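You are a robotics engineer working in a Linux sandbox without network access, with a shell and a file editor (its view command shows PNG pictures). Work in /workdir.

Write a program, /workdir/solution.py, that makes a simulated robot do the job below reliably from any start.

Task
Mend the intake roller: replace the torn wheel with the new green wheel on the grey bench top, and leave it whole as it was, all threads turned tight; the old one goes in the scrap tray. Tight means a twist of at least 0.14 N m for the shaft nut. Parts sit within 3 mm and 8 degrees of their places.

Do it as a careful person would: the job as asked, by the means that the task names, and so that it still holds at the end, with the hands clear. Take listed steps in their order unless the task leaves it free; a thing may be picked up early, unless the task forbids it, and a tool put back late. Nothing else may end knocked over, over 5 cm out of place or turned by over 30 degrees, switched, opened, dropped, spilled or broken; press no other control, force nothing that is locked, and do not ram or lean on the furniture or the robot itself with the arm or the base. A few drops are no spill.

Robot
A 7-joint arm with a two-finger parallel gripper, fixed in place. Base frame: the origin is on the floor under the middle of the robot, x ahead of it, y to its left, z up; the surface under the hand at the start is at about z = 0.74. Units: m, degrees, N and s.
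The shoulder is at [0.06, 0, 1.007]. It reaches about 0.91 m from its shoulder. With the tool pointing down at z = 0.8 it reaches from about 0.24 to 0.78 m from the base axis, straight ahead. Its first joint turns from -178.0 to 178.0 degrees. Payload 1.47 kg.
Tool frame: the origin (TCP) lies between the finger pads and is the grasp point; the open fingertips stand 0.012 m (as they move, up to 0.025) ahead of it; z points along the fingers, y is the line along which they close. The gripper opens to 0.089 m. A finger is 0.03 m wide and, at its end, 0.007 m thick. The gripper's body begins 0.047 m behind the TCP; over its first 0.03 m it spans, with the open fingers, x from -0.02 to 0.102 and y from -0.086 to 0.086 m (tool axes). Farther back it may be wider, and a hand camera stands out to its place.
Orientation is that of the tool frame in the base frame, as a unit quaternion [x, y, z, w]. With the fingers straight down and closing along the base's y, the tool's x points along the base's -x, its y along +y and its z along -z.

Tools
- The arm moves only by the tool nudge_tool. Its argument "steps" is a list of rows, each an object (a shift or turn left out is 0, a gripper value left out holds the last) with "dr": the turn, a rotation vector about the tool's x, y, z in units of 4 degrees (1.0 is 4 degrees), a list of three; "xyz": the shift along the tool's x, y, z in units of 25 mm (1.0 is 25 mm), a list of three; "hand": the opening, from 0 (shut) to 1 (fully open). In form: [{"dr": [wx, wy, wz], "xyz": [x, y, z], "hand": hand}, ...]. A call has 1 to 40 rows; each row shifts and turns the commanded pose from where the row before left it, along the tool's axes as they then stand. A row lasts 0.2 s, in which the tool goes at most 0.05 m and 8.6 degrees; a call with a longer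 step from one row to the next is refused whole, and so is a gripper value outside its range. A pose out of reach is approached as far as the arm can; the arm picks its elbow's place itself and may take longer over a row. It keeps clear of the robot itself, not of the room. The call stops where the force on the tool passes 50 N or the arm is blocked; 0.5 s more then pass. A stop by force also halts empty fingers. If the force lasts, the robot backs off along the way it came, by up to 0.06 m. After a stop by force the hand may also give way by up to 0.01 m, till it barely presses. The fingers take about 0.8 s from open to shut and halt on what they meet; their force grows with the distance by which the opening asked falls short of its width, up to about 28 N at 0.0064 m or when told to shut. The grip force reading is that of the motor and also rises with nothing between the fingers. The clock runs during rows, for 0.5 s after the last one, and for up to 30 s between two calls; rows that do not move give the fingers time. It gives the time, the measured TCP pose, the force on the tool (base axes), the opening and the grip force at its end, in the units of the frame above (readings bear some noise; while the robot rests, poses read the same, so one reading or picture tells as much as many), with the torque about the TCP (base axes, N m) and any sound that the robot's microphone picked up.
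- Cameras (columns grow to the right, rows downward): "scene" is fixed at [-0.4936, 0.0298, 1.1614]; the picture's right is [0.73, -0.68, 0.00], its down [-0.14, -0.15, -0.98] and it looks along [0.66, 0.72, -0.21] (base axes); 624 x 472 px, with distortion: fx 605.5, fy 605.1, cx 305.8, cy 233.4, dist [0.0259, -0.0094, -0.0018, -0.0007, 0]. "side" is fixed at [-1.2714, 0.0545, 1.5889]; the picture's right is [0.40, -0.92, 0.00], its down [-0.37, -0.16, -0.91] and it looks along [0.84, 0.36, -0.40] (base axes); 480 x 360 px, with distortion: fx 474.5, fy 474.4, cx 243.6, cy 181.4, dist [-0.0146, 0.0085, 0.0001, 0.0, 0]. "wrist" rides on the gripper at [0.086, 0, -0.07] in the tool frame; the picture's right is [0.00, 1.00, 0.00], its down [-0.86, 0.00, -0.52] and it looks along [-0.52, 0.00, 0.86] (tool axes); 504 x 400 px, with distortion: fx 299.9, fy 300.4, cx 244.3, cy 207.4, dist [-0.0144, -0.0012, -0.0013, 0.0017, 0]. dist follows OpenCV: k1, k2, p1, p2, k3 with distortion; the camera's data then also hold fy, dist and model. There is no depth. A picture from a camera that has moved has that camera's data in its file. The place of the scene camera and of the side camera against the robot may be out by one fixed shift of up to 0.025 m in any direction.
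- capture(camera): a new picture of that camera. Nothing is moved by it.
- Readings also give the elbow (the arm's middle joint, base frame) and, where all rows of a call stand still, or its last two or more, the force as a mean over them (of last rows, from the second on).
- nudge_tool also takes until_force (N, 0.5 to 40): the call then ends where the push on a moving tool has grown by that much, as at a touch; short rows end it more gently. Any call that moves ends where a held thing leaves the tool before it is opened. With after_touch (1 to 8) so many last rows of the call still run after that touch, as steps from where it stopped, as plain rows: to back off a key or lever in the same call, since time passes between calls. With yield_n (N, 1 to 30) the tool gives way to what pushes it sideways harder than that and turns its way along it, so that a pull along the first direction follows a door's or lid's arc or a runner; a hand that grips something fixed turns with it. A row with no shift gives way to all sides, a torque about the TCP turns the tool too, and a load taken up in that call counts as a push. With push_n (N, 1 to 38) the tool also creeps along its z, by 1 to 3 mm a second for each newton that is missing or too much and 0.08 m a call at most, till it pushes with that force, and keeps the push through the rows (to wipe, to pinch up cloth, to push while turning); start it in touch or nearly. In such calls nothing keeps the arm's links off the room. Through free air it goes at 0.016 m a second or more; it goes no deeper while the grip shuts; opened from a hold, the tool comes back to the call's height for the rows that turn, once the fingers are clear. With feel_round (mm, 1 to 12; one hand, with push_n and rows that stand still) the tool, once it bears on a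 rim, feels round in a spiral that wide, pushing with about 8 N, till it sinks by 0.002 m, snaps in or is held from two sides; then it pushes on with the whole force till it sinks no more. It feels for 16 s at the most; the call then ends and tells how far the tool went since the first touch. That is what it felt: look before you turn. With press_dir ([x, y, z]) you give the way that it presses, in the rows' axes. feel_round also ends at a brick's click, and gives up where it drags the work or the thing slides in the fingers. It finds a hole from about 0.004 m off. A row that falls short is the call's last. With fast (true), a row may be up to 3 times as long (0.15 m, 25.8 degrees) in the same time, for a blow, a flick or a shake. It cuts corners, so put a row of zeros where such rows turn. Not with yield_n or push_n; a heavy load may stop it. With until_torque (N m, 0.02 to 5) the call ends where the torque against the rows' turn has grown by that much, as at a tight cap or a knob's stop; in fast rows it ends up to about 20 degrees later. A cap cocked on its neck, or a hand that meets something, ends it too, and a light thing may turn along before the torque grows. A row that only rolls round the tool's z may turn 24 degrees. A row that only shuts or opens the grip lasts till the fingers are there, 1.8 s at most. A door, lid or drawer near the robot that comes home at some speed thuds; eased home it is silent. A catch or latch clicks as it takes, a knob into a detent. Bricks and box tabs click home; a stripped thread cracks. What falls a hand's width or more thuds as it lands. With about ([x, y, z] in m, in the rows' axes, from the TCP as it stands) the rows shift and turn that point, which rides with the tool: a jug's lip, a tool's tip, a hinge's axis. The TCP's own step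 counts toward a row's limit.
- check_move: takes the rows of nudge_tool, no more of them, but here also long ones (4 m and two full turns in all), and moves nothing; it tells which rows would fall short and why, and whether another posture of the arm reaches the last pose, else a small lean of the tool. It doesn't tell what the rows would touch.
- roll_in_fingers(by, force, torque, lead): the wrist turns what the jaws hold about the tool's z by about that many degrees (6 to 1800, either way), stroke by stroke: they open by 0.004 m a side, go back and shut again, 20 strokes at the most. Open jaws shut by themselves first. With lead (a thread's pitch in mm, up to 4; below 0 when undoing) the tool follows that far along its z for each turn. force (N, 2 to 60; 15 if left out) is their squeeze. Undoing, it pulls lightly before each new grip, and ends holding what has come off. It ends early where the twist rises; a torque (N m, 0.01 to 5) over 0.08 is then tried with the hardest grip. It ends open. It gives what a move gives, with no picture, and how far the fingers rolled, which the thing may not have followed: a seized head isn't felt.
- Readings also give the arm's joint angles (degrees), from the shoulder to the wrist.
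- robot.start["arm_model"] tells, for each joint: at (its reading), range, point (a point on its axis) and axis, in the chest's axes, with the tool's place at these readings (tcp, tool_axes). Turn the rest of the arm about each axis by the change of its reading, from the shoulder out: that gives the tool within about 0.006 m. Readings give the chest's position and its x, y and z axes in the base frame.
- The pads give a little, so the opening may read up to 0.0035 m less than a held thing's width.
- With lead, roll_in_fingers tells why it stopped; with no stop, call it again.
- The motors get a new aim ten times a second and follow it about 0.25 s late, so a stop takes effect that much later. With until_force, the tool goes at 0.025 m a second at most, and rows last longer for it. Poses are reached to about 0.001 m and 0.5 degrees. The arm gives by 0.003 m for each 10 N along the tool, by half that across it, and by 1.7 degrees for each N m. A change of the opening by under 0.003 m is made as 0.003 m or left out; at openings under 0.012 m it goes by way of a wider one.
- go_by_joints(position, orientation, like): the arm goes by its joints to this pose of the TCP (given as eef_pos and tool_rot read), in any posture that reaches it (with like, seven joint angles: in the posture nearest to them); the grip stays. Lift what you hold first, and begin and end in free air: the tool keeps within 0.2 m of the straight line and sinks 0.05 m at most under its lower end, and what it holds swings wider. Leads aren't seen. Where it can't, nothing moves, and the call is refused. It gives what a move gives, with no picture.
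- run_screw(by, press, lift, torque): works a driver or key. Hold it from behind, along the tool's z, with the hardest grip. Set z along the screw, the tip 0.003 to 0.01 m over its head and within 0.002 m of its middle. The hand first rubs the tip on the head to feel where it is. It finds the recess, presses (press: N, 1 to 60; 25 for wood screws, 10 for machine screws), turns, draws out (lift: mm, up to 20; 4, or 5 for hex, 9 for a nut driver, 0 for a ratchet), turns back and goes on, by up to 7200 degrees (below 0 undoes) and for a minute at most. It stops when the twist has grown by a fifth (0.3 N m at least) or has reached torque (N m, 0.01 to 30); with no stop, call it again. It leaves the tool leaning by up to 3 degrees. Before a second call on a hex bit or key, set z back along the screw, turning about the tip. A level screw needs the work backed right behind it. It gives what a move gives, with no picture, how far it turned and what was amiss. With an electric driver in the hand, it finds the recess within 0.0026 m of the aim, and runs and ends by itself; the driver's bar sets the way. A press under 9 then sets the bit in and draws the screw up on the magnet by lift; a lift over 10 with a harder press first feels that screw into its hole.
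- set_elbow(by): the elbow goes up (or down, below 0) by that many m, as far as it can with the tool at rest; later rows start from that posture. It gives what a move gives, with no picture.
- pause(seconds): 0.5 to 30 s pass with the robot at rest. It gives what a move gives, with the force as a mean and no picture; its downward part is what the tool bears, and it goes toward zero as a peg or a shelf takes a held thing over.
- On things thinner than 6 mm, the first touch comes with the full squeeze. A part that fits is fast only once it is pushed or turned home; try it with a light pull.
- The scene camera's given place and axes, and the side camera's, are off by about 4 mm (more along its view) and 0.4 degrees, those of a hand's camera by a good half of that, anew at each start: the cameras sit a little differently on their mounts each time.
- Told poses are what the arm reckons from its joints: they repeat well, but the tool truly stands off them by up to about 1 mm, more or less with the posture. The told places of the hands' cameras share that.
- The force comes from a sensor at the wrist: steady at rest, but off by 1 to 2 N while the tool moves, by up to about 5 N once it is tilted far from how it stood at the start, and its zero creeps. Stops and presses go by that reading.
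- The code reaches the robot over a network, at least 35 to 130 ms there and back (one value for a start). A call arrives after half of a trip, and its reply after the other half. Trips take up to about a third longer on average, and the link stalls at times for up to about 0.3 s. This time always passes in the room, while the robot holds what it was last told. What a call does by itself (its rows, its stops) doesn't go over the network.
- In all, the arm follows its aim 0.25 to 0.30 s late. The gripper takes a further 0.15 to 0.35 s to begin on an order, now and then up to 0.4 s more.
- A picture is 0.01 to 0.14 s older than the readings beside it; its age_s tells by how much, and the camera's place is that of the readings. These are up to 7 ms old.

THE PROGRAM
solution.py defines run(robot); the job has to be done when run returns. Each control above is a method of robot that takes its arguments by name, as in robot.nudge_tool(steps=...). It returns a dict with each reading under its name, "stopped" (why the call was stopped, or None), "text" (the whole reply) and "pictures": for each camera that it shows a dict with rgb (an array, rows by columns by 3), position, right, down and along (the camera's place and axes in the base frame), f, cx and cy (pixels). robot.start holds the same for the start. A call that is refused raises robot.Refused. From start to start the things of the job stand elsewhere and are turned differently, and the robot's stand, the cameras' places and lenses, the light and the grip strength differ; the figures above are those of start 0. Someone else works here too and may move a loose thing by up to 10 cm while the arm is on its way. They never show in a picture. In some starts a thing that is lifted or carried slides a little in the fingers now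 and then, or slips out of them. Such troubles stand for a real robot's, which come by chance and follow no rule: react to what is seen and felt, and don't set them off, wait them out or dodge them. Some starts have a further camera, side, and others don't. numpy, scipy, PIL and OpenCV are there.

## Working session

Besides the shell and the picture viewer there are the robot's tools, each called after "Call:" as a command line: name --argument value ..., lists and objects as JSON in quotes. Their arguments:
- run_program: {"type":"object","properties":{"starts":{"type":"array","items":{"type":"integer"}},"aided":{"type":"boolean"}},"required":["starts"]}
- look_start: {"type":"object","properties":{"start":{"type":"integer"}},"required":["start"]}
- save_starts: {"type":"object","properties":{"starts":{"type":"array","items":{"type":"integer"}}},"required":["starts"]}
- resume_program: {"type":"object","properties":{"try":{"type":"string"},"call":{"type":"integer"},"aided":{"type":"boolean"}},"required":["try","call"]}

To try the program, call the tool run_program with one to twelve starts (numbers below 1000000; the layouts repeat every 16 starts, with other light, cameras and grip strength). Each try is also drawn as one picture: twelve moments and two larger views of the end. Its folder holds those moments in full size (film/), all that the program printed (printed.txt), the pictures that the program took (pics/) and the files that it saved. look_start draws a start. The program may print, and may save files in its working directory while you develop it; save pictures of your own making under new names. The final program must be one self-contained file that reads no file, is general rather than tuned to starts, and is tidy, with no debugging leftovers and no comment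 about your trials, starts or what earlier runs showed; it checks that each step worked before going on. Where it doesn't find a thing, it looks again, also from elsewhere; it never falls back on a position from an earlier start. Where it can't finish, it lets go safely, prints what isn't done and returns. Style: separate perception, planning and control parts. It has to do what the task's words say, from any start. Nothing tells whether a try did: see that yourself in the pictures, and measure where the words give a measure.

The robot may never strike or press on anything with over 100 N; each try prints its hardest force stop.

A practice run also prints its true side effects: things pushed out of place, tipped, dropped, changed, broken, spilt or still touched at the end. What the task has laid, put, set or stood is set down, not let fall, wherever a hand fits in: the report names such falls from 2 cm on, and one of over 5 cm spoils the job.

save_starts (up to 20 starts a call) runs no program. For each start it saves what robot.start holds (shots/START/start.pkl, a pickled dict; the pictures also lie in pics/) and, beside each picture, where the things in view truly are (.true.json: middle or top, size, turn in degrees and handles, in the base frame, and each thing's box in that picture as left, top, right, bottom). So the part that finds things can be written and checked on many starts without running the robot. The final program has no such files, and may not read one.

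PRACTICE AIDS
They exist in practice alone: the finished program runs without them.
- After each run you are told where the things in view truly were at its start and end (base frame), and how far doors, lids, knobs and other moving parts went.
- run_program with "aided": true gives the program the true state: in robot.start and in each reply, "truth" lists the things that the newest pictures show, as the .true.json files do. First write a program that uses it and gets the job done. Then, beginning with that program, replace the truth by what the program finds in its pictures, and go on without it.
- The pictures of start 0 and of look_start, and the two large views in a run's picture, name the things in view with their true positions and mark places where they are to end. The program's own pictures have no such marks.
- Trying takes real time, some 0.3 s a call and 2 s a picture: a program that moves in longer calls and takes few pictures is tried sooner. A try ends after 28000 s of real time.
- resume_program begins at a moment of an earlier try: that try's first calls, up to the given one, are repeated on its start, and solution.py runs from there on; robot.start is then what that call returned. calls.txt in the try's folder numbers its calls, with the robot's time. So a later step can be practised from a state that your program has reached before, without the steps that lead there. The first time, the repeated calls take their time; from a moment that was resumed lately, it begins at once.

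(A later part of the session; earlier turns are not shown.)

Call:
run_program --starts '[65,68,70,73,75,76,78,95]' --aided true

```text
start 65: the program ran to its end; ended at 842 s after 483 calls; force stops 0; side effects: none; picture: runs/026_start65/film.png
truly, at the start (base frame, m): roller pulley middle [0.528, -0.412, 0.778], turned -135.0 degrees; green wheel middle [0.528, -0.412, 0.797], turned -135.0 degrees; hex spacer middle [0.528, -0.412, 0.818], turned -135.0 degrees; green wheel middle [0.441, -0.533, 0.751], turned -137.0 degrees; hex spacer middle [0.528, -0.412, 0.86], turned -135.0 degrees; green wheel middle [0.528, -0.412, 0.88], turned -135.0 degrees; shaft collar middle [0.528, -0.412, 0.897], turned -135.0 degrees; shaft nut middle [0.528, -0.412, 0.912], turned -135.0 degrees; torn wheel middle [0.528, -0.412, 0.839], turned -135.0 degrees
truly, at the end (base frame, m): roller pulley middle [0.528, -0.412, 0.778], turned -135.0 degrees; green wheel middle [0.528, -0.412, 0.797], turned -135.0 degrees; hex spacer middle [0.528, -0.412, 0.818], turned -135.0 degrees; green wheel middle [0.528, -0.412, 0.839], turned -135.0 degrees; hex spacer middle [0.528, -0.412, 0.859], turned -133.0 degrees; green wheel middle [0.528, -0.412, 0.88], turned -135.0 degrees; shaft collar middle [0.528, -0.412, 0.897], turned -134.0 degrees; shaft nut middle [0.528, -0.412, 0.912], turned 83.0 degrees; torn wheel middle [0.314, -0.624, 0.755], turned 163.0 degrees; intake roller leaflet middle [0.696, -0.633, 0.873], turned -145.0 degrees; guard nut middle [0.715, -0.19, 0.758], turned -135.0 degrees; scrap tray middle [0.315, -0.626, 0.76], turned -105.0 degrees; guard nut middle [0.751, -0.155, 0.758], turned -135.0 degrees; fuse guard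 middle [0.822, -0.191, 0.763], turned -135.0 degrees; guard board middle [0.797, -0.165, 0.751], turned -135.0 degrees; white standoff middle [0.786, -0.119, 0.768], turned -135.0 degrees
[104 v11] INJECT nut [ 431.3 -326.9  827.1]
[107 v11] part has left fingers.
[236 v29] INJECT new wheel [ 462.7 -353.9  921.6]
[239 v29] part has left fingers.
[266 v33] INJECT new wheel [ 449.5 -342.2  820.5]
[269 v33] part has left fingers.
[483 v53] The roller is mended.

start 68: the program ran to its end; ended at 1102 s after 614 calls; force stops 0; side effects: none; picture: runs/026_start68/film.png
truly, at the start (base frame, m): roller pulley middle [0.665, 0.183, 0.778], turned -90.0 degrees; green wheel middle [0.665, 0.183, 0.797], turned -90.0 degrees; hex spacer middle [0.665, 0.183, 0.818], turned -90.0 degrees; green wheel middle [0.628, 0.019, 0.751], turned -46.0 degrees; hex spacer middle [0.665, 0.183, 0.86], turned -90.0 degrees; green wheel middle [0.665, 0.183, 0.88], turned -90.0 degrees; shaft collar middle [0.665, 0.183, 0.897], turned -90.0 degrees; shaft nut middle [0.665, 0.183, 0.912], turned -90.0 degrees; torn wheel middle [0.665, 0.183, 0.839], turned -90.0 degrees; scrap tray top [0.613, -0.121, 0.744], turned -69.0 degrees
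truly, at the end (base frame, m): roller pulley middle [0.665, 0.183, 0.778], turned -90.0 degrees; green wheel middle [0.665, 0.183, 0.797], turned -90.0 degrees; hex spacer middle [0.665, 0.183, 0.818], turned -90.0 degrees; green wheel middle [0.665, 0.183, 0.839], turned -30.0 degrees; hex spacer middle [0.665, 0.183, 0.859], turned -90.0 degrees; green wheel middle [0.665, 0.183, 0.88], turned -150.0 degrees; shaft collar middle [0.665, 0.183, 0.897], turned -91.0 degrees; shaft nut middle [0.665, 0.183, 0.912], turned -150.0 degrees; torn wheel middle [0.612, -0.121, 0.755], turned -84.0 degrees; scrap tray top [0.613, -0.121, 0.744], turned -69.0 degrees; intake roller leaflet middle [0.91, 0.249, 0.873], turned -97.0 degrees; guard nut middle [0.64, 0.472, 0.758], turned -90.0 degrees; scrap tray middle [0.613, -0.121, 0.76], turned -69.0 degrees; guard nut middle [0.64, 0.522, 0.758], turned -90.0 degrees; fuse guard middle [0.716, 0.547, 0.763], turned -90.0 degrees; guard board middle [0.68, 0.547, 0.751], turned -90.0 degrees
[104 v11] part has left fingers.
[259 v32] INJECT upper spacer [656.  180.2 955.4]
[262 v32] part has left fingers.
[333 v45] INJECT top wheel [546.1 216.5 823.8]
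[336 v45] part has left fingers.
[415 v55] INJECT nut [525.9 157.  970.1]
[418 v55] part has left fingers.
[458 v62] nut needs a new grip.
[490 v67] nut needs a new grip.
[509 v69] part has left fingers.
[614 v77] The roller is mended.

start 70: the program ran to its end; ended at 948 s after 533 calls; force stops 0; side effects: none; picture: runs/026_start70/film.png
truly, at the start (base frame, m): roller pulley middle [0.387, -0.483, 0.778], turned -135.0 degrees; green wheel middle [0.387, -0.483, 0.797], turned -135.0 degrees; hex spacer middle [0.387, -0.483, 0.818], turned -135.0 degrees; green wheel middle [0.347, -0.618, 0.751], turned 27.0 degrees; hex spacer middle [0.387, -0.483, 0.86], turned -135.0 degrees; green wheel middle [0.387, -0.483, 0.88], turned -135.0 degrees; shaft collar middle [0.387, -0.483, 0.897], turned -135.0 degrees; shaft nut middle [0.387, -0.483, 0.912], turned -135.0 degrees; torn wheel middle [0.387, -0.483, 0.839], turned -135.0 degrees; scrap tray top [0.21, -0.73, 0.744], turned -126.0 degrees
truly, at the end (base frame, m): roller pulley middle [0.387, -0.483, 0.778], turned -135.0 degrees; green wheel middle [0.387, -0.483, 0.797], turned -135.0 degrees; hex spacer middle [0.387, -0.483, 0.818], turned -135.0 degrees; green wheel middle [0.387, -0.483, 0.839], turned 45.0 degrees; hex spacer middle [0.387, -0.483, 0.859], turned -134.0 degrees; green wheel middle [0.387, -0.483, 0.88], turned 45.0 degrees; shaft collar middle [0.387, -0.483, 0.897], turned -133.0 degrees; shaft nut middle [0.387, -0.483, 0.912], turned -43.0 degrees; torn wheel middle [0.206, -0.734, 0.755], turned 118.0 degrees; intake roller leaflet middle [0.654, -0.612, 0.873], turned -135.0 degrees; guard nut middle [0.574, -0.261, 0.758], turned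 -135.0 degrees; scrap tray middle [0.205, -0.734, 0.76], turned -128.0 degrees; guard nut middle [0.609, -0.225, 0.758], turned -135.0 degrees; fuse guard middle [0.681, -0.261, 0.763], turned -135.0 degrees; guard board middle [0.655, -0.236, 0.751], turned -135.0 degrees; white standoff middle [0.644, -0.19, 0.768], turned -135.0 degrees
[167 v21] INJECT top wheel [ 414.2 -337.2  864.1]
[170 v21] part has left fingers.
[196 v25] INJECT upper spacer [ 381.5 -474.1  881.9]
[199 v25] arm stopped in row: injected drop.
[229 v29] INJECT middle wheel [ 337.4 -564.8  933.9]
[232 v29] part has left fingers.
[357 v46] top wheel needs a new grip.
[388 v51] top wheel needs a new grip.
[533 v63] The roller is mended.

start 73: the program ran to its end; ended at 889 s after 495 calls; force stops 0; side effects: none; picture: runs/026_start73/film.png
truly, at the start (base frame, m): roller pulley middle [0.528, -0.341, 0.778], turned -135.0 degrees; green wheel middle [0.528, -0.341, 0.797], turned -135.0 degrees; hex spacer middle [0.528, -0.341, 0.818], turned -135.0 degrees; green wheel middle [0.438, -0.464, 0.751], turned -1.0 degrees; hex spacer middle [0.528, -0.341, 0.86], turned -135.0 degrees; green wheel middle [0.528, -0.341, 0.88], turned -135.0 degrees; shaft collar middle [0.528, -0.341, 0.897], turned -135.0 degrees; shaft nut middle [0.528, -0.341, 0.912], turned -135.0 degrees; torn wheel middle [0.528, -0.341, 0.839], turned -135.0 degrees; scrap tray top [0.365, -0.609, 0.744], turned -165.0 degrees
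truly, at the end (base frame, m): roller pulley middle [0.529, -0.342, 0.778], turned -135.0 degrees; green wheel middle [0.529, -0.342, 0.797], turned -135.0 degrees; hex spacer middle [0.529, -0.342, 0.818], turned -135.0 degrees; green wheel middle [0.529, -0.342, 0.839], turned -15.0 degrees; hex spacer middle [0.529, -0.341, 0.86], turned -135.0 degrees; green wheel middle [0.529, -0.341, 0.88], turned 45.0 degrees; shaft collar middle [0.528, -0.341, 0.897], turned 164.0 degrees; shaft nut middle [0.528, -0.341, 0.912], turned -23.0 degrees; torn wheel middle [0.366, -0.609, 0.755], turned -172.0 degrees; scrap tray top [0.365, -0.61, 0.744], turned -165.0 degrees; intake roller leaflet middle [0.726, -0.485, 0.873], turned -136.0 degrees; guard nut middle [0.715, -0.119, 0.758], turned -135.0 degrees; scrap tray middle [0.365, -0.61, 0.76], turned -165.0 degrees; guard nut middle [0.751, -0.084, 0.758], turned -135.0 degrees; fuse guard middle [0.822, -0.12, 0.763], turned -135.0 degrees; guard board middle [0.797, -0.095, 0.751], turned -135.0 degrees
[107 v11] INJECT nut [ 538.5 -187.2  825.2]
[110 v11] part has left fingers.
[139 v15] INJECT collar [ 428.2 -365.8  903.8]
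[142 v15] part has left fingers.
[171 v19] INJECT top wheel [ 549.5 -254.9  925.7]
[174 v19] part has left fingers.
[314 v39] top wheel needs a new grip.
[345 v44] top wheel needs a new grip.
[495 v56] The roller is mended.

start 75: the program ran to its end; ended at 836 s after 458 calls; force stops 0; side effects: none; picture: runs/026_start75/film.png
truly, at the start (base frame, m): roller pulley middle [0.458, -0.483, 0.778], turned -135.0 degrees; green wheel middle [0.458, -0.483, 0.797], turned -135.0 degrees; hex spacer middle [0.458, -0.483, 0.818], turned -135.0 degrees; green wheel middle [0.438, -0.602, 0.751], turned 124.0 degrees; hex spacer middle [0.458, -0.483, 0.86], turned -135.0 degrees; green wheel middle [0.458, -0.483, 0.88], turned -135.0 degrees; shaft collar middle [0.458, -0.483, 0.897], turned -135.0 degrees; shaft nut middle [0.458, -0.483, 0.912], turned -135.0 degrees; torn wheel middle [0.458, -0.483, 0.839], turned -135.0 degrees; scrap tray top [0.24, -0.744, 0.744], turned -120.0 degrees
truly, at the end (base frame, m): roller pulley middle [0.458, -0.483, 0.778], turned -135.0 degrees; green wheel middle [0.458, -0.483, 0.797], turned -135.0 degrees; hex spacer middle [0.458, -0.483, 0.818], turned -135.0 degrees; green wheel middle [0.458, -0.483, 0.839], turned 105.0 degrees; hex spacer middle [0.458, -0.483, 0.859], turned -137.0 degrees; green wheel middle [0.458, -0.483, 0.88], turned -135.0 degrees; shaft collar middle [0.458, -0.483, 0.897], turned -135.0 degrees; shaft nut middle [0.458, -0.483, 0.912], turned -47.0 degrees; torn wheel middle [0.24, -0.743, 0.755], turned -116.0 degrees; intake roller leaflet middle [0.604, -0.69, 0.873], turned -139.0 degrees; guard nut middle [0.644, -0.261, 0.758], turned -135.0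 degrees; guard nut middle [0.68, -0.225, 0.758], turned -135.0 degrees; scrap tray middle [0.24, -0.743, 0.76], turned -120.0 degrees; fuse guard middle [0.751, -0.261, 0.763], turned -135.0 degrees; guard board middle [0.726, -0.236, 0.751], turned -135.0 degrees; white standoff middle [0.715, -0.19, 0.768], turned -135.0 degrees
[150 v17] INJECT top wheel [ 256.2 -546.5  834.9]
[153 v17] part has left fingers.
[208 v25] INJECT middle wheel [ 230.2 -738.5  786.5]
[211 v25] arm stopped in row: injected drop.
[244 v30] INJECT new wheel [ 430.9 -582.   925.4]
[247 v30] part has left fingers.
[458 v50] The roller is mended.

start 76: the program ran to its end; ended at 885 s after 495 calls; force stops 0; side effects: none; picture: runs/026_start76/film.png
truly, at the start (base frame, m): roller pulley middle [0.412, 0.529, 0.778], turned -45.0 degrees; green wheel middle [0.412, 0.529, 0.797], turned -45.0 degrees; hex spacer middle [0.412, 0.529, 0.818], turned -45.0 degrees; green wheel middle [0.512, 0.441, 0.751], turned -66.0 degrees; hex spacer middle [0.412, 0.529, 0.86], turned -45.0 degrees; green wheel middle [0.412, 0.529, 0.88], turned -45.0 degrees; shaft collar middle [0.412, 0.529, 0.897], turned -45.0 degrees; shaft nut middle [0.412, 0.529, 0.912], turned -45.0 degrees; torn wheel middle [0.412, 0.529, 0.839], turned -45.0 degrees; scrap tray top [0.607, 0.269, 0.744], turned -73.0 degrees
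truly, at the end (base frame, m): roller pulley middle [0.412, 0.529, 0.778], turned -45.0 degrees; green wheel middle [0.412, 0.529, 0.797], turned -45.0 degrees; hex spacer middle [0.412, 0.529, 0.818], turned -45.0 degrees; green wheel middle [0.412, 0.529, 0.839], turned -45.0 degrees; hex spacer middle [0.412, 0.529, 0.86], turned -105.0 degrees; green wheel middle [0.412, 0.528, 0.88], turned -45.0 degrees; shaft collar middle [0.412, 0.529, 0.897], turned -46.0 degrees; shaft nut middle [0.412, 0.529, 0.912], turned 45.0 degrees; torn wheel middle [0.607, 0.269, 0.755], turned -85.0 degrees; scrap tray top [0.607, 0.269, 0.744], turned -73.0 degrees; intake roller leaflet middle [0.538, 0.677, 0.873], turned -42.0 degrees; guard nut middle [0.19, 0.715, 0.758], turned -45.0 degrees; scrap tray middle [0.607, 0.269, 0.76], turned -73.0 degrees; guard nut middle [0.155, 0.751, 0.758], turned -45.0 degrees; fuse guard middle [0.191, 0.822, 0.763], turned -45.0 degrees; guard board middle [0.165, 0.797, 0.751], turned -45.0 degrees
[131 v15] INJECT collar [422.9 365.4 772.8]
[134 v15] arm stopped in row: injected drop.
[165 v19] INJECT top wheel [334.6 543.6 966.2]
[168 v19] part has left fingers.
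[212 v30] top wheel is not in sight.
[259 v36] INJECT upper spacer [175.2 470.4 800.7]
[262 v36] part has left fingers.
[495 v62] The roller is mended.

start 78: the program ran to its end; ended at 1400 s after 753 calls; force stops 0; side effects: none; picture: runs/026_start78/film.png
truly, at the start (base frame, m): roller pulley middle [0.528, -0.412, 0.778], turned -135.0 degrees; green wheel middle [0.528, -0.412, 0.797], turned -135.0 degrees; hex spacer middle [0.528, -0.412, 0.818], turned -135.0 degrees; green wheel middle [0.383, -0.546, 0.751], turned -144.0 degrees; hex spacer middle [0.528, -0.412, 0.86], turned -135.0 degrees; green wheel middle [0.528, -0.412, 0.88], turned -135.0 degrees; shaft collar middle [0.528, -0.412, 0.897], turned -135.0 degrees; shaft nut middle [0.528, -0.412, 0.912], turned -135.0 degrees; torn wheel middle [0.528, -0.412, 0.839], turned -135.0 degrees
truly, at the end (base frame, m): roller pulley middle [0.529, -0.412, 0.778], turned -135.0 degrees; green wheel middle [0.529, -0.412, 0.797], turned -135.0 degrees; hex spacer middle [0.529, -0.412, 0.818], turned -135.0 degrees; green wheel middle [0.529, -0.412, 0.839], turned 165.0 degrees; hex spacer middle [0.032, -0.709, 0.751], turned -135.0 degrees; green wheel middle [0.573, -0.191, 0.751], turned -114.0 degrees; shaft collar middle [0.372, -0.42, 0.746], turned -121.0 degrees; shaft nut middle [0.529, -0.252, 0.747], turned -167.0 degrees; torn wheel middle [0.353, -0.706, 0.755], turned -151.0 degrees; scrap tray middle [0.353, -0.706, 0.76], turned -147.0 degrees
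[171 v20] INJECT upper spacer [ 283.6 -462.5  824. ]
[174 v20] part has left fingers.
[233 v29] INJECT new wheel [ 521.7 -403.9  971.9]
[236 v29] part has left fingers.
[281 v37] new wheel needs a new grip.
[314 v42] new wheel needs a new grip.
[337 v45] INJECT new wheel [ 351.1 -407.6  909.9]
[340 v45] part has left fingers.
[407 v58] hand cannot get at upper spacer.
[422 v61] hand cannot get at upper spacer.
[437 v64] hand cannot get at upper spacer.
[452 v67] hand cannot get at upper spacer.
[467 v70] hand cannot get at upper spacer.
[482 v73] hand cannot get at upper spacer.
[752 v127] Not done: put on upper spacer, and all that follows it.

start 95: the program ran to its end; ended at 791 s after 458 calls; force stops 0; side effects: none; picture: runs/026_start95/film.png
truly, at the start (base frame, m): roller pulley middle [0.599, -0.341, 0.778], turned -135.0 degrees; green wheel middle [0.599, -0.341, 0.797], turned -135.0 degrees; hex spacer middle [0.599, -0.341, 0.818], turned -135.0 degrees; green wheel middle [0.713, -0.384, 0.751], turned -149.0 degrees; hex spacer middle [0.599, -0.341, 0.86], turned -135.0 degrees; green wheel middle [0.599, -0.341, 0.88], turned -135.0 degrees; shaft collar middle [0.599, -0.341, 0.897], turned -135.0 degrees; shaft nut middle [0.599, -0.341, 0.912], turned -135.0 degrees; torn wheel middle [0.599, -0.341, 0.839], turned -135.0 degrees; scrap tray top [0.426, -0.435, 0.744], turned -166.0 degrees; scrap tray middle [0.426, -0.435, 0.76], turned -166.0 degrees
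truly, at the end (base frame, m): roller pulley middle [0.599, -0.341, 0.778], turned -135.0 degrees; green wheel middle [0.599, -0.341, 0.797], turned -135.0 degrees; hex spacer middle [0.599, -0.341, 0.818], turned -135.0 degrees; green wheel middle [0.599, -0.341, 0.839], turned -135.0 degrees; hex spacer middle [0.599, -0.341, 0.859], turned -136.0 degrees; green wheel middle [0.599, -0.341, 0.88], turned -135.0 degrees; shaft collar middle [0.599, -0.341, 0.897], turned 166.0 degrees; shaft nut middle [0.599, -0.341, 0.912], turned -48.0 degrees; torn wheel middle [0.425, -0.435, 0.755], turned -178.0 degrees; scrap tray top [0.426, -0.435, 0.744], turned -166.0 degrees; scrap tray middle [0.426, -0.435, 0.76], turned -166.0 degrees; intake roller leaflet middle [0.795, -0.582, 0.873], turned -135.0 degrees; guard nut middle [0.786, -0.119, 0.758], turned -135.0 degrees; guard nut middle [0.821, -0.084, 0.758], turned -135.0 degrees; fuse guard middle [0.893, -0.12, 0.763], turned -135.0 degrees; guard board middle [0.867, -0.094, 0.751], turned -135.0 degrees
[289 v35] INJECT collar [ 530.1 -251.2  824.5]
[292 v35] part has left fingers.
[345 v42] INJECT nut [ 555.8 -196.9  817.5]
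[348 v42] part has left fingers.
[458 v50] The roller is mended.
```

```bash
cd /workdir && ls && ls src dev && cat dev/mk.sh && wc -l src/*.py && ls -d runs/026* 2>/dev/null; ls | head -50
```

```text
dev
pics
runs
shots
solution.py
src
start0
dev:
L.sh
V.sh
cal0.pkl
cal6.pkl
e1.py
e2.py
e3.py
e4.py
e5.py
e6.py
e7.py
ed.py
f.py
geo.py
h.py
inj.py
j.py
j2.py
lg.sh
lib0.py
m_scene.png
m_side.png
m_wrist.png
mk.sh
mont.py
solution_020.py
src_013
src_017
src_020
state.py
t.py
t1.py
t10.py
t11.py
t12.py
t13.py
t14.py
t15.py
t16.py
t17.py
t18.py
t19.py
t2.py
t20.py
t21.py
t3.py
t4.py
t5.py
t6.py
t7.py
t8.py
t9.py
v.py
wrap.py
x.py
z.png

src:
a_geometry.py
b_view.py
c_find.py
d_plan.py
e_arm.py
f_scout.py
g_job.py
cd /workdir; cat src/*.py > solution.py; [ "$1" = clean ] || cat dev/wrap.py >> solution.py; [ -n "$2" ] && cat $2 >> solution.py; (cd /tmp && python -c "exec(open('/workdir/solution.py').read())") && wc -l solution.py
  310 src/a_geometry.py
  289 src/b_view.py
  367 src/c_find.py
  241 src/d_plan.py
  198 src/e_arm.py
  183 src/f_scout.py
  381 src/g_job.py
 1969 total
runs/026_start65
runs/026_start68
runs/026_start70
runs/026_start73
runs/026_start75
runs/026_start76
runs/026_start78
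runs/026_start95
dev
pics
runs
shots
solution.py
src
start0
```

```bash
cd /workdir && cat src/a_geometry.py src/b_view.py
```

```text
"""Mend the intake roller: swap its torn wheel for the new one and rebuild it.

The nut and the parts above the torn wheel are taken off and set down on free
bench, the torn wheel is laid in the scrap tray, and the stack is built up again
with the new wheel before the nut is turned tight.

Layout of this file: geometry and models, perception, planning, control, the job.
Units are m, degrees, N and s; places are in the base frame unless said otherwise.
"""
import itertools
from dataclasses import dataclass
from functools import partial

import cv2
import numpy as np
from scipy import ndimage
from scipy.optimize import least_squares
from scipy.spatial import ConvexHull
from scipy.spatial.distance import cdist
from scipy.spatial.transform import Rotation

# ======================================================================
# Geometry and models
# ======================================================================

X, Y, UP = np.eye(3)
SHOULDER = np.array([0.06, 0.0, 1.007])
NOMINAL_BENCH = 0.74


def turn(degrees):
    """Rotation matrix of a rotation vector given in degrees."""
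    return Rotation.from_rotvec(np.radians(degrees)).as_matrix()


def turn_of(matrix):
    return np.degrees(Rotation.from_matrix(matrix).as_rotvec())


def swing(source, target):
    """The shortest rotation that takes one unit vector to another."""
    axis = np.cross(source, target)
    size = np.linalg.norm(axis)
    if size < 1e-9:
        return np.eye(3)
    return turn(axis / size * np.degrees(np.arctan2(size, source @ target)))


def angle_between(first, second):
    return np.degrees(np.arctan2(np.linalg.norm(np.cross(first, second)), first @ second))


def wrap(angle, period=360.0):
    return (angle + period / 2) % period - period / 2


def heading(azimuth):
    return np.array([np.cos(np.radians(azimuth)), np.sin(np.radians(azimuth)), 0.0])


def azimuth_of(vector):
    return np.degrees(np.arctan2(vector[1], vector[0]))


def bearing(point):
    """Azimuth of a point as seen from the shoulder."""
    return azimuth_of(point - SHOULDER)


def span(first, second):
    """Level distance between two points."""
    return np.linalg.norm((np.asarray(first) - second)[..., :2], axis=-1)


def at_height(point, z):
    return np.array([point[0], point[1], z])


@dataclass(frozen=True, eq=False)
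class Pose:
    """A frame: its origin p and its axes as the columns of R."""
    p: np.ndarray
    R: np.ndarray

    @staticmethod
    def upright(point, yaw=0.0):
        return Pose(np.array(point, float), turn(UP * yaw))

    def __matmul__(self, other):
        return Pose(self.p + self.R @ other.p, self.R @ other.R)

    def inverse(self):
        return Pose(-self.R.T @ self.p, self.R.T)

    def outward(self, points):
        return points @ self.R.T + self.p

    def inward(self, points):
        return (points - self.p) @ self.R

    def shifted(self, shift):
        return Pose(self.p + shift, self.R)

    def at_height(self, z):
        return Pose(at_height(self.p, z), self.R)

    def turned(self, rotation, about):
        return Pose(about + rotation @ (self.p - about), rotation @ self.R)

    @property
    def axis(self):
        return self.R[:, 2]

    @property
    def yaw(self):
        return azimuth_of(self.R[:, 0])


def circle(radius, count):
    """Points and outward normals round a circle."""
    angles = (np.arange(count) + 0.5) * 2 * np.pi / count
    normals = np.column_stack([np.cos(angles), np.sin(angles)])
    return radius * normals, normals


def segment(start, end, count):
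    """Points along a line, short of its ends, with normals to its right."""
    start, end = np.asarray(start), np.asarray(end)
    along = (end - start) / np.linalg.norm(end - start)
    shares = (np.arange(count) + 1.0) / (count + 1)
    return start + shares[:, None] * (end - start), np.tile([along[1], -along[0]], (count, 1))


def polygon(corners, count):
    return join([segment(a, b, count) for a, b in zip(corners, np.roll(corners, -1, axis=0))])


def join(outlines):
    return tuple(np.concatenate(column) for column in zip(*outlines))


def hollow(outline):
    return outline[0], -outline[1]


class Prism:
    """A flat outline drawn out along z, with its origin in the middle of its foot.

    The outlines' normals point away from the material, and `solid` tells where
    the material is. The edge points are those of both ends and, on a round prism,
    those of the mantle, which show as its silhouette.
    """
    MANTLE_LINES = 48

    def __init__(self, colour, radius, height, solid, outlines, bottom=0.0, bevel=0.0007, is_round=True):
        self.colour, self.radius, self.height, self.solid, self.is_round = colour, radius, height, solid, is_round
        self.slab = (bottom + 1.5 * bevel, height - 1.5 * bevel)
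        self.middle = UP * height / 2
        rings = [(join(outlines), z, False) for z in (height - bevel, bottom + bevel)]
        if is_round:
            rings += [(circle(radius, self.MANTLE_LINES), z, True) for z in np.linspace(bottom, height, 11)[1:-1]]
        self.points = np.concatenate([np.insert(ring[0], 2, z, axis=1) for ring, z, _ in rings])
        self.normals = np.concatenate([np.insert(ring[1], 2, 0, axis=1) for ring, _, _ in rings])
        self.mantle = np.concatenate([np.full(len(ring[0]), flag) for ring, _, flag in rings])
        self.tangents = np.where(self.mantle[:, None], UP, np.cross(UP, self.normals))

    @property
    def width(self):
        return 2 * self.radius

    def hides(self, points, eye):
        """Which points (own frame) have material between them and the eye."""
        rays = eye - points
        rays /= np.linalg.norm(rays, axis=1, keepdims=True)
        rise = np.where(np.abs(rays[:, 2]) < 1e-6, 1e-6, rays[:, 2])
        ends = np.sort((np.array(self.slab) - points[:, 2:]) / rise[:, None], axis=1)
        nearest = np.sum((self.middle - points) * rays, axis=1)
        size = np.hypot(self.radius, self.height / 2)
        first = np.maximum(ends[:, 0], np.maximum(nearest - size, 0.0))
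        last = np.minimum(ends[:, 1], nearest + size)
        steps = first[:, None] + (last - first)[:, None] * np.linspace(0, 1, 14) ** 1.5
        track = points[:, None, :2] + steps[..., None] * rays[:, None, :2]
        return (last > first) & self.solid(track).any(axis=1)


HEX_BORE = 0.0067       # half the bore's width across its flats; a flat faces each part's x
HEX_FACES = np.array([heading(60 * k)[:2] for k in range(6)])
HEX_OUTLINE = hollow(polygon([heading(60 * k + 30)[:2] * HEX_BORE / np.cos(np.pi / 6)
                              for k in range(6)], 5))


def outside_hex(xy):
    return (xy @ HEX_FACES.T).max(axis=-1) > HEX_BORE


def hex_ring(colour, radius, height, bevel=0.0007):
    return Prism(colour, radius, height,
                 lambda xy: (np.linalg.norm(xy, axis=-1) < radius) & outside_hex(xy),
                 [circle(radius, 48), HEX_OUTLINE], bevel=bevel)


def spoked_wheel(colour):
    tyre, rim, hub, half_spoke = 0.0254, 0.0217, 0.0105, 0.0011
    spokes = [(heading(60 * k + 2.7)[:2] * hub, heading(60 * k + 21.9)[:2] * rim) for k in range(6)]
    sides = [segment(root, tip, 1)[1][0] for root, tip in spokes]

    def solid(xy):
        radius = np.linalg.norm(xy, axis=-1)
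        filled = (radius > rim) | (radius < hub)
        for (root, tip), side in zip(spokes, sides):
            filled |= (np.abs((xy - root) @ side) < half_spoke) & (xy @ (tip - root) > 0)
        return filled & (radius < tyre) & outside_hex(xy)

    flanks = []
    for (root, tip), side in zip(spokes, sides):
        shift = side * half_spoke
        flanks += [segment(root + shift, tip + shift, 4), segment(tip - shift, root - shift, 4)]
    return Prism(colour, tyre, 0.022, solid,
                 [circle(tyre, 66), hollow(circle(rim, 54)), circle(hub, 24), HEX_OUTLINE, *flanks])


class Tube(Prism):
    def __init__(self, colour, radius, bore, height, bottom=0.0):
        super().__init__(colour, radius, height,
                         lambda xy: np.abs(np.linalg.norm(xy, axis=-1) - (radius + bore) / 2) < (radius - bore) / 2,
                         [circle(radius, 48), hollow(circle(bore, 24))], bottom, bevel=0.0005)


class KnurledNut(Tube):
    """A disc on a narrower neck."""

    def __init__(self):
        super().__init__("brass", 0.0137, 0.0045, 0.015, bottom=0.005)
        self.neck = Tube("brass", 0.0078, 0.0045, 0.0055)
        is_edge = np.linalg.norm(np.concatenate([self.points, self.neck.points]) - UP * 0.005, axis=1) > 0.005
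        for name in ("points", "normals", "mantle", "tangents"):
            setattr(self, name, np.concatenate([getattr(self, name), getattr(self.neck, name)])[is_edge])

    def hides(self, points, eye):
        return super().hides(points, eye) | self.neck.hides(points, eye)


def block(colour, half_x, half_y, height, wall=np.inf):
    def solid(xy):
        depth = ([half_x, half_y] - np.abs(xy)).min(axis=-1)
        return (depth > 0) & (depth < wall)

    corners = np.array([[1, -1], [1, 1], [-1, 1], [-1, -1]]) * [half_x, half_y]
    return Prism(colour, np.hypot(half_x, half_y), height, solid, [polygon(corners, 24)], is_round=False)


WHEEL = spoked_wheel("green")
TORN_WHEEL = spoked_wheel("dark")
SPACER = hex_ring("dull", 0.0105, 0.020, bevel=0.0001)
COLLAR = hex_ring("blue", 0.014, 0.012)
PULLEY = hex_ring("dark", 0.020, 0.016)
NUT = KnurledNut()
PLATE = block("red", 0.0602, 0.042, 0.006)
BOSS = block("red", 0.024, 0.020, 0.030)
TRAY = block("gold", 0.065, 0.065, 0.040, wall=0.004)
TRAY_FLOOR = 0.004
FLOORS = {PLATE: PLATE.height, TRAY: TRAY_FLOOR}    # what a part can lie on besides the bench
TWO_FACED = (WHEEL, TORN_WHEEL, NUT)                # these look different upside down

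NAMES = ("pulley", "bottom wheel", "lower spacer", "middle wheel", "upper spacer", "top wheel", "collar", "nut")
STACK = (PULLEY, WHEEL, SPACER, WHEEL, SPACER, WHEEL, COLLAR, NUT)
SEATS = (0.030, 0.046, 0.068, 0.088, 0.110, 0.1295, 0.1512, 0.1651)   # their feet above the bench
HEX_TOP = 0.161         # where the shaft's hexagon gives way to the threaded stud
STUD_TOP = 0.174
SHAFT_RADIUS = 0.0074
SHAFT = Prism("dull", SHAFT_RADIUS, HEX_TOP, lambda xy: ~outside_hex(xy * 1.05), [circle(SHAFT_RADIUS, 12)])
STUD = Prism("dull", 0.004, STUD_TOP, lambda xy: np.linalg.norm(xy, axis=-1) < 0.004, [circle(0.004, 12)])
THREAD_PITCH = 0.00125

WRIST_BACK, WRIST_ASIDE = 0.247, 0.076      # from the TCP to the middle of the wrist, along and across the tool
WRIST_RADIUS = 0.055
FULL_OPENING = 0.089
HALF_FINGER = 0.015


def finger_reach(opening):
    """How far the fingertips stand ahead of the TCP: they swing on links."""
    link, splay = 0.055, 0.0355
    now = splay - (FULL_OPENING - opening) / 2
    return 0.012 + np.sqrt(link ** 2 - now ** 2) - np.sqrt(link ** 2 - splay ** 2)


def finger_boxes(opening):
    """The fingers and their links as boxes (low and high corner) in the tool frame."""
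    tip, pad, knuckle = finger_reach(opening), opening / 2, 0.054 + 0.37 * opening
    left = np.array([[[-0.016, pad, tip - 0.042], [0.016, pad + 0.0075, tip]],
                     [[-0.009, pad, tip - 0.042], [0.009, pad + 0.016, tip - 0.006]],
                     [[-0.015, pad, tip - 0.060], [0.015, pad + 0.028, tip - 0.034]],
                     [[-0.015, 0.020, -0.100], [0.015, knuckle, tip - 0.048]]])
    right = left.copy()
    right[:, :, 1] = -left[:, ::-1, 1]
    return np.concatenate([left, right])


def box_corners(box):
    return np.array(list(itertools.product(*box.T)))


HAND_BOXES = np.array([[[-0.025, -0.050, -0.080], [0.025, 0.050, -0.046]],     # palm
                       [[-0.033, -0.053, -0.125], [0.033, 0.053, -0.080]],     # body
                       [[-0.040, -0.050, -0.290], [0.040, 0.050, -0.125]],     # flange and wrist
                       [[-0.058, -0.018, -0.125], [-0.030, 0.018, -0.085]],    # box on the back
                       [[0.073, -0.015, -0.105], [0.108, 0.015, -0.066]],      # camera
                       [[0.030, -0.008, -0.135], [0.085, 0.008, -0.090]]])     # its bracket
HAND_CORNERS = np.concatenate([box_corners(box) for box in (*finger_boxes(FULL_OPENING), *HAND_BOXES)])

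# ======================================================================
# Perception
# ======================================================================

SURE = 0.26                                 # the least support of a fit that is believed
ROUGHNESS = {NUT: 0.42, TORN_WHEEL: 0.2}    # the support that knurls and tears cost in a view from the side


def grown(mask, pixels):
    """A mask widened by so many pixels, or narrowed if below zero."""
    kernel = cv2.getStructuringElement(cv2.MORPH_ELLIPSE, (2 * abs(pixels) + 1,) * 2)
    return (cv2.dilate if pixels > 0 else cv2.erode)(mask.astype(np.uint8), kernel) > 0


def in_sight(points, eye, bodies):
    """Which points have none of the bodies between them and the eye."""
    seen = np.ones(points.shape[:-1], bool)
    for body in bodies:
        seen &= ~body.shape.hides(body.pose.inward(points), body.pose.inward(eye))
    return seen


class Picture:
    """The pixels of one picture, its lens, and what is read from them."""

    def __init__(self, data):
        self.rgb = np.asarray(data["rgb"], np.float32)
        self.matrix = np.array([[data["f"], 0, data["cx"]], [0, data.get("fy", data["f"]), data["cy"]], [0, 0, 1]])
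        self.distortion = np.array(data.get("dist", np.zeros(5)), float)
        self.smooth = cv2.GaussianBlur(self.rgb, (0, 0), 0.8)
        self.tones = np.sqrt(self.smooth + 12.0)
        plain = self.smooth[(np.ptp(self.smooth, axis=2) < 0.35 * self.smooth.max(axis=2))
                            & (self.smooth.max(axis=2) > 60)]
        self.balanced = self.smooth / (np.median(plain, axis=0) if len(plain) > 500 else 128.0)
        self.colours = self._name_colours()
        self._flow = self._edge_flow()
        self._blurred_flow = {}

    def _name_colours(self):
        """Masks of the job's colours; the grey of the bench counts as 1."""
        r, g, b = np.moveaxis(self.balanced + 0.03, 2, 0)
        masks = {"green": (g > 1.35 * r) & (g > 1.5 * b),
                 "red": (r > 1.9 * g) & (r > 1.9 * b) & (g < 1.6 * b),
                 "gold": (r > 2.4 * b) & (g > 1.7 * b) & (g > 0.48 * r) & (g < r),
                 "blue": (b > 1.7 * r) & (b > 1.2 * g)}
        masks["brass"] = masks["gold"] | ((r > 1.25 * b) & (g > 1.15 * b) & (g > 0.48 * r) & (g < 1.03 * r) & (r > 1))
        dim = self.balanced.max(axis=2) < 0.7
        masks["dull"] = ~(masks["green"] | masks["blue"] | masks["red"] | ((r > 1.55 * b) & ~dim))
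        masks["dark"] = masks["dull"] & dim
        masks["pale"] = masks["dull"] & (self.balanced.min(axis=2) > 0.85)
        return {name: mask.astype(np.float32) for name, mask in masks.items()}

    def _edge_flow(self):
        """Edge directions as doubled angles, of length 1 on clear edges and 0 on plain or evenly shaded ground."""
        gx = cv2.Sobel(self.tones, cv2.CV_32F, 1, 0, scale=1 / 8)
        gy = cv2.Sobel(self.tones, cv2.CV_32F, 0, 1, scale=1 / 8)
        xx, yy, xy = (gx * gx).mean(axis=2), (gy * gy).mean(axis=2), (gx * gy).mean(axis=2)
        crest = cv2.dilate(xx + yy, np.ones((3, 3), np.uint8))
        broad = sum((cv2.GaussianBlur(slope, (0, 0), 1.5) ** 2).mean(axis=2) for slope in (gx, gy))
        shading = cv2.erode(broad, np.ones((9, 9), np.uint8))
        return np.dstack([xx - yy, 2 * xy]) / (crest + 6 * shading + 0.12 ** 2)[..., None]

    def pixels(self, local):
        """Where points given in the camera's frame appear."""
        depth = np.maximum(local[..., 2], 1e-3)
        x, y = np.clip(local[..., 0] / depth, -2, 2), np.clip(local[..., 1] / depth, -2, 2)
        k1, k2, p1, p2, k3 = self.distortion
        r = x * x + y * y
        gain = 1 + r * (k1 + r * (k2 + r * k3))
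        u = x * gain + 2 * p1 * x * y + p2 * (r + 2 * x * x)
        v = y * gain + p1 * (r + 2 * y * y) + 2 * p2 * x * y
        return np.stack([u, v], axis=-1) * np.diag(self.matrix)[:2] + self.matrix[:2, 2]

    def rays(self, pixels):
        flat = cv2.undistortPoints(np.asarray(pixels, float).reshape(-1, 1, 2), self.matrix, self.distortion)
        return np.column_stack([flat[:, 0], np.ones(len(flat))])

    def contains(self, pixels, margin=3):
        limits = np.array(self.rgb.shape[1::-1]) - 1 - margin
        return ((pixels >= margin) & (pixels <= limits)).all(axis=-1)

    @staticmethod
    def sample(layer, pixels):
        """Values of a picture layer at an array of pixels; 0 outside it."""
        where = [pixels[..., 1], pixels[..., 0]]
        if layer.ndim == 2:
            return ndimage.map_coordinates(layer, where, order=1)
        return np.stack([ndimage.map_coordinates(layer[..., k], where, order=1)
                         for k in range(layer.shape[2])], axis=-1)

    def agreement(self, pixels, normals, blur):
        """From -1 to 1: how well edges near these pixels run across the given normals."""
        if blur not in self._blurred_flow:
            self._blurred_flow[blur] = cv2.GaussianBlur(self._flow, (0, 0), blur)
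        flow = self.sample(self._blurred_flow[blur], pixels)
        nx, ny = normals[..., 0], normals[..., 1]
        return flow[..., 0] * (nx * nx - ny * ny) + flow[..., 1] * 2 * nx * ny

    def nearest_edges(self, pixels, normals, reach, by_colour):
        """Offsets along the normals to the nearest clear edge, and weights for them.

        With by_colour a change of brightness alone, as at a shadow, is no edge.
        """
        step = 0.5
        offsets = np.arange(-reach - 1.0, reach + 1.01, step)
        profile = self.sample(self.smooth, pixels[:, None] + offsets[:, None] * normals[:, None])
        if by_colour:
            profile = profile - profile.min(axis=2, keepdims=True)
        slope = np.sqrt(((profile[:, 2:] - profile[:, :-2]) ** 2).mean(axis=2))
        before, middle, after, offsets = slope[:, :-2], slope[:, 1:-1], slope[:, 2:], offsets[2:-2]
        merit = middle * ((middle >= before) & (middle >= after)) * np.exp(-(offsets / reach) ** 2)
        best = np.arange(len(pixels)), merit.argmax(axis=1)
        bend = np.minimum(before[best] - 2 * middle[best] + after[best], -1e-6)
        fraction = np.clip((before[best] - after[best]) / (2 * bend), -0.5, 0.5)
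        return offsets[best[1]] + step * fraction, merit[best] ** 2 / (merit[best] ** 2 + 8.0 ** 2)


@dataclass(frozen=True, eq=False)
class View:
    """A picture with the camera's pose and, for the wrist camera, the hand's state."""
    picture: Picture
    camera: Pose
    tool: Pose = None
    opening: float = FULL_OPENING

    def remounted(self, mount):
        return View(self.picture, self.tool @ mount, self.tool, self.opening)

    def project(self, points):
        return self.picture.pixels(self.camera.inward(points))

    def on_level(self, pixels, z):
        """The points at height z that these pixels look at."""
        rays = self.picture.rays(pixels) @ self.camera.R.T
        return self.camera.p + rays * (z - self.camera.p[2]) / np.minimum(rays[:, 2:], -1e-3)

    def shows(self, points, bodies=(), margin=0.0005):
        """Which points lie in the picture and not behind a finger or one of the bodies."""
        shown = self.picture.contains(self.project(points)) & in_sight(points, self.camera.p, bodies)
        if self.tool is not None:
            eye = self.tool.inward(self.camera.p)
            rays = self.tool.inward(points) - eye
            rays[np.abs(rays) < 1e-9] = 1e-9
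            for low, high in finger_boxes(self.opening):
                a, b = (low - margin - eye) / rays, (high + margin - eye) / rays
                enter, leave = np.minimum(a, b).max(axis=-1), np.maximum(a, b).min(axis=-1)
                shown &= ~((enter < leave) & (enter < 1) & (leave > 0))
        return shown

    def share(self, colour, points):
        """The share of the points (last but one axis) that appear in this colour."""
        return self.picture.sample(self.picture.colours[colour], self.project(points)).mean(axis=-1)

    def project_edges(self, points, tangents):
        pixels = self.project(points)
        along = self.project(points + 1e-4 * tangents) - pixels
        along /= np.linalg.norm(along, axis=-1, keepdims=True) + 1e-12
        return pixels, along[..., ::-1] * [1, -1]


def told_camera(data):
    axes = np.column_stack([data["right"], data["down"], data["along"]])
    return Pose(np.array(data["position"], float), Rotation.from_matrix(axes).as_matrix())


@dataclass(frozen=True, eq=False)
class Body:
    shape: Prism
    pose: Pose

    @property
    def middle(self):
        return self.pose.outward(self.shape.middle)

    @property
    def is_flat(self):
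        """Whether it rests on an end."""
        return abs(self.pose.axis[2]) > 0.995

    @property
    def is_on_side(self):
        return abs(self.pose.axis[2]) < 0.15

    def width_along(self, direction):
        along = min(abs(self.pose.axis @ direction), 1.0)
        return self.shape.height * along + self.shape.width * np.sqrt(1 - along ** 2)

    @property
    def foot(self):
        """The point below the middle that is level with the lowest edge."""
        return self.middle - UP * self.width_along(UP) / 2

    def resting_on(self, place):
        return self.moved(place - self.foot)

    def cuts_into(self, other):
        """Tell whether the two could not both be where they are."""
        core = self.middle + 0.7 * (self.pose.outward(self.shape.points) - self.middle)
        local = other.pose.inward(core)
        return np.mean(other.shape.solid(local[:, :2]) & (local[:, 2] > 0) & (local[:, 2] < other.shape.height)) > 0.03

    def flipped(self):
        return self.moved(rotation=self.pose.R[:, 0] * 180)

    def moved(self, shift=(0, 0, 0), rotation=(0, 0, 0)):
        """Turned about its own middle, then shifted."""
        return Body(self.shape, self.pose.turned(turn(rotation), self.middle).shifted(np.asarray(shift)))

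    def visible_edges(self, view, others=()):
        """A mask of the shape's edge points that the view can show; of a block, only its silhouette."""
        shape = self.shape
        sight = self.pose.inward(view.camera.p) - shape.points
        across, facing = np.linalg.norm(sight[:, :2], axis=1), np.sum(sight * shape.normals, axis=1)
        if shape.is_round:
            grazing = np.abs(facing) < across * np.sin(np.pi / shape.MANTLE_LINES)
            mask, hiding = ~shape.mantle | (grazing & (across > 0.7 * np.abs(sight[:, 2]))), {self, *others}
        else:
            mask, hiding = (facing > 0) == (shape.points[:, 2] < shape.height / 2), set(others) - {self}
        mask[mask] = view.shows(self.pose.outward((shape.points + 1e-4 * shape.normals)[mask]), hiding)
        return mask

    def edges(self, mask):
        return self.pose.outward(self.shape.points[mask]), self.shape.tangents[mask] @ self.pose.R.T

    def skin(self, mask):
        """Points just inside these edges."""
        return self.pose.outward((self.shape.points - 0.0012 * self.shape.normals)[mask])


def support(view, body, others=()):
    """From about 0 to 1: how much of the body's outline the picture bears out, in the right colour."""
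    mask = body.visible_edges(view, others)
    if mask.sum() < 12:
        return 0.0
    points, tangents = body.edges(mask)
    pixels, normals = view.project_edges(points, tangents)
    agreement = (view.picture.agreement(pixels, normals, 0.5) @ edge_shares(view, points, normals)).min()
    weight = min(mask.sum() / 40, 1) * colour_weight(view, body.shape, body.skin(mask))
    side_on = np.sin(np.radians(angle_between(body.pose.axis, view.camera.p - body.middle))) ** 2
    return float(agreement * weight / (1 - side_on * ROUGHNESS.get(body.shape, 0.0)))


def edge_shares(view, points, normals):
    """Weights of edge points, in one column for each direction in which an outline has to be borne out.

    Points that fall on one another in the picture share their weight.
    """
    local = view.camera.inward(points)
    flat = local[:, :2] / local[:, 2:] * local[:, 2].mean()
    shares = 1 / np.exp(-cdist(flat, flat, "sqeuclidean") / 0.0015 ** 2).sum(axis=1, keepdims=True)
    directed = shares * (normals @ circle(1, 12)[1][:6].T) ** 2
    return directed / np.maximum(directed.sum(axis=0), 0.25 * shares.sum())


def colour_weight(view, shape, points):
    """1 where at least half of the points show the shape's colour, and less below that."""
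    return np.minimum(view.share(shape.colour, points) / 0.5, 1.0)


def fit_edges(scene, spreads, reaches=(3.0, 2.0, 1.5), others=()):
    """Fit model outlines to picture edges.

    scene(x) lists (view, bodies) for the parameters x, which are expected to lie
    within `spreads` of zero. Edges are sought within each reach (pixels) in turn.
    The other bodies only hide edges.
    """
    spreads = np.asarray(spreads, float)
    x = np.zeros(len(spreads))
    for reach in reaches:
        targets = []
        for view, bodies in scene(x * spreads):
            for body in bodies:
                mask = body.visible_edges(view, [*bodies, *others])
                pixels, normals = view.project_edges(*body.edges(mask))
                offsets, weights = view.picture.nearest_edges(pixels, normals, reach, not body.shape.is_round)
                targets.append((body.shape.points[mask], pixels + offsets[:, None] * normals, normals, weights))

        def misfit(trial, targets=targets, scale=reach / 3):
            placed = [(view, body) for view, bodies in scene(trial * spreads) for body in bodies]
            terms = [trial]
            for (view, body), (points, found, normals, weights) in zip(placed, targets):
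                gaps = np.sum((view.project(body.pose.outward(points)) - found) * normals, axis=1)
                terms.append(np.sign(gaps) * scale * np.sqrt(weights * np.log1p((gaps / scale) ** 2)))
            return np.concatenate(terms)

        x = least_squares(misfit, x, max_nfev=12, ftol=1e-4).x
    return x * spreads
```

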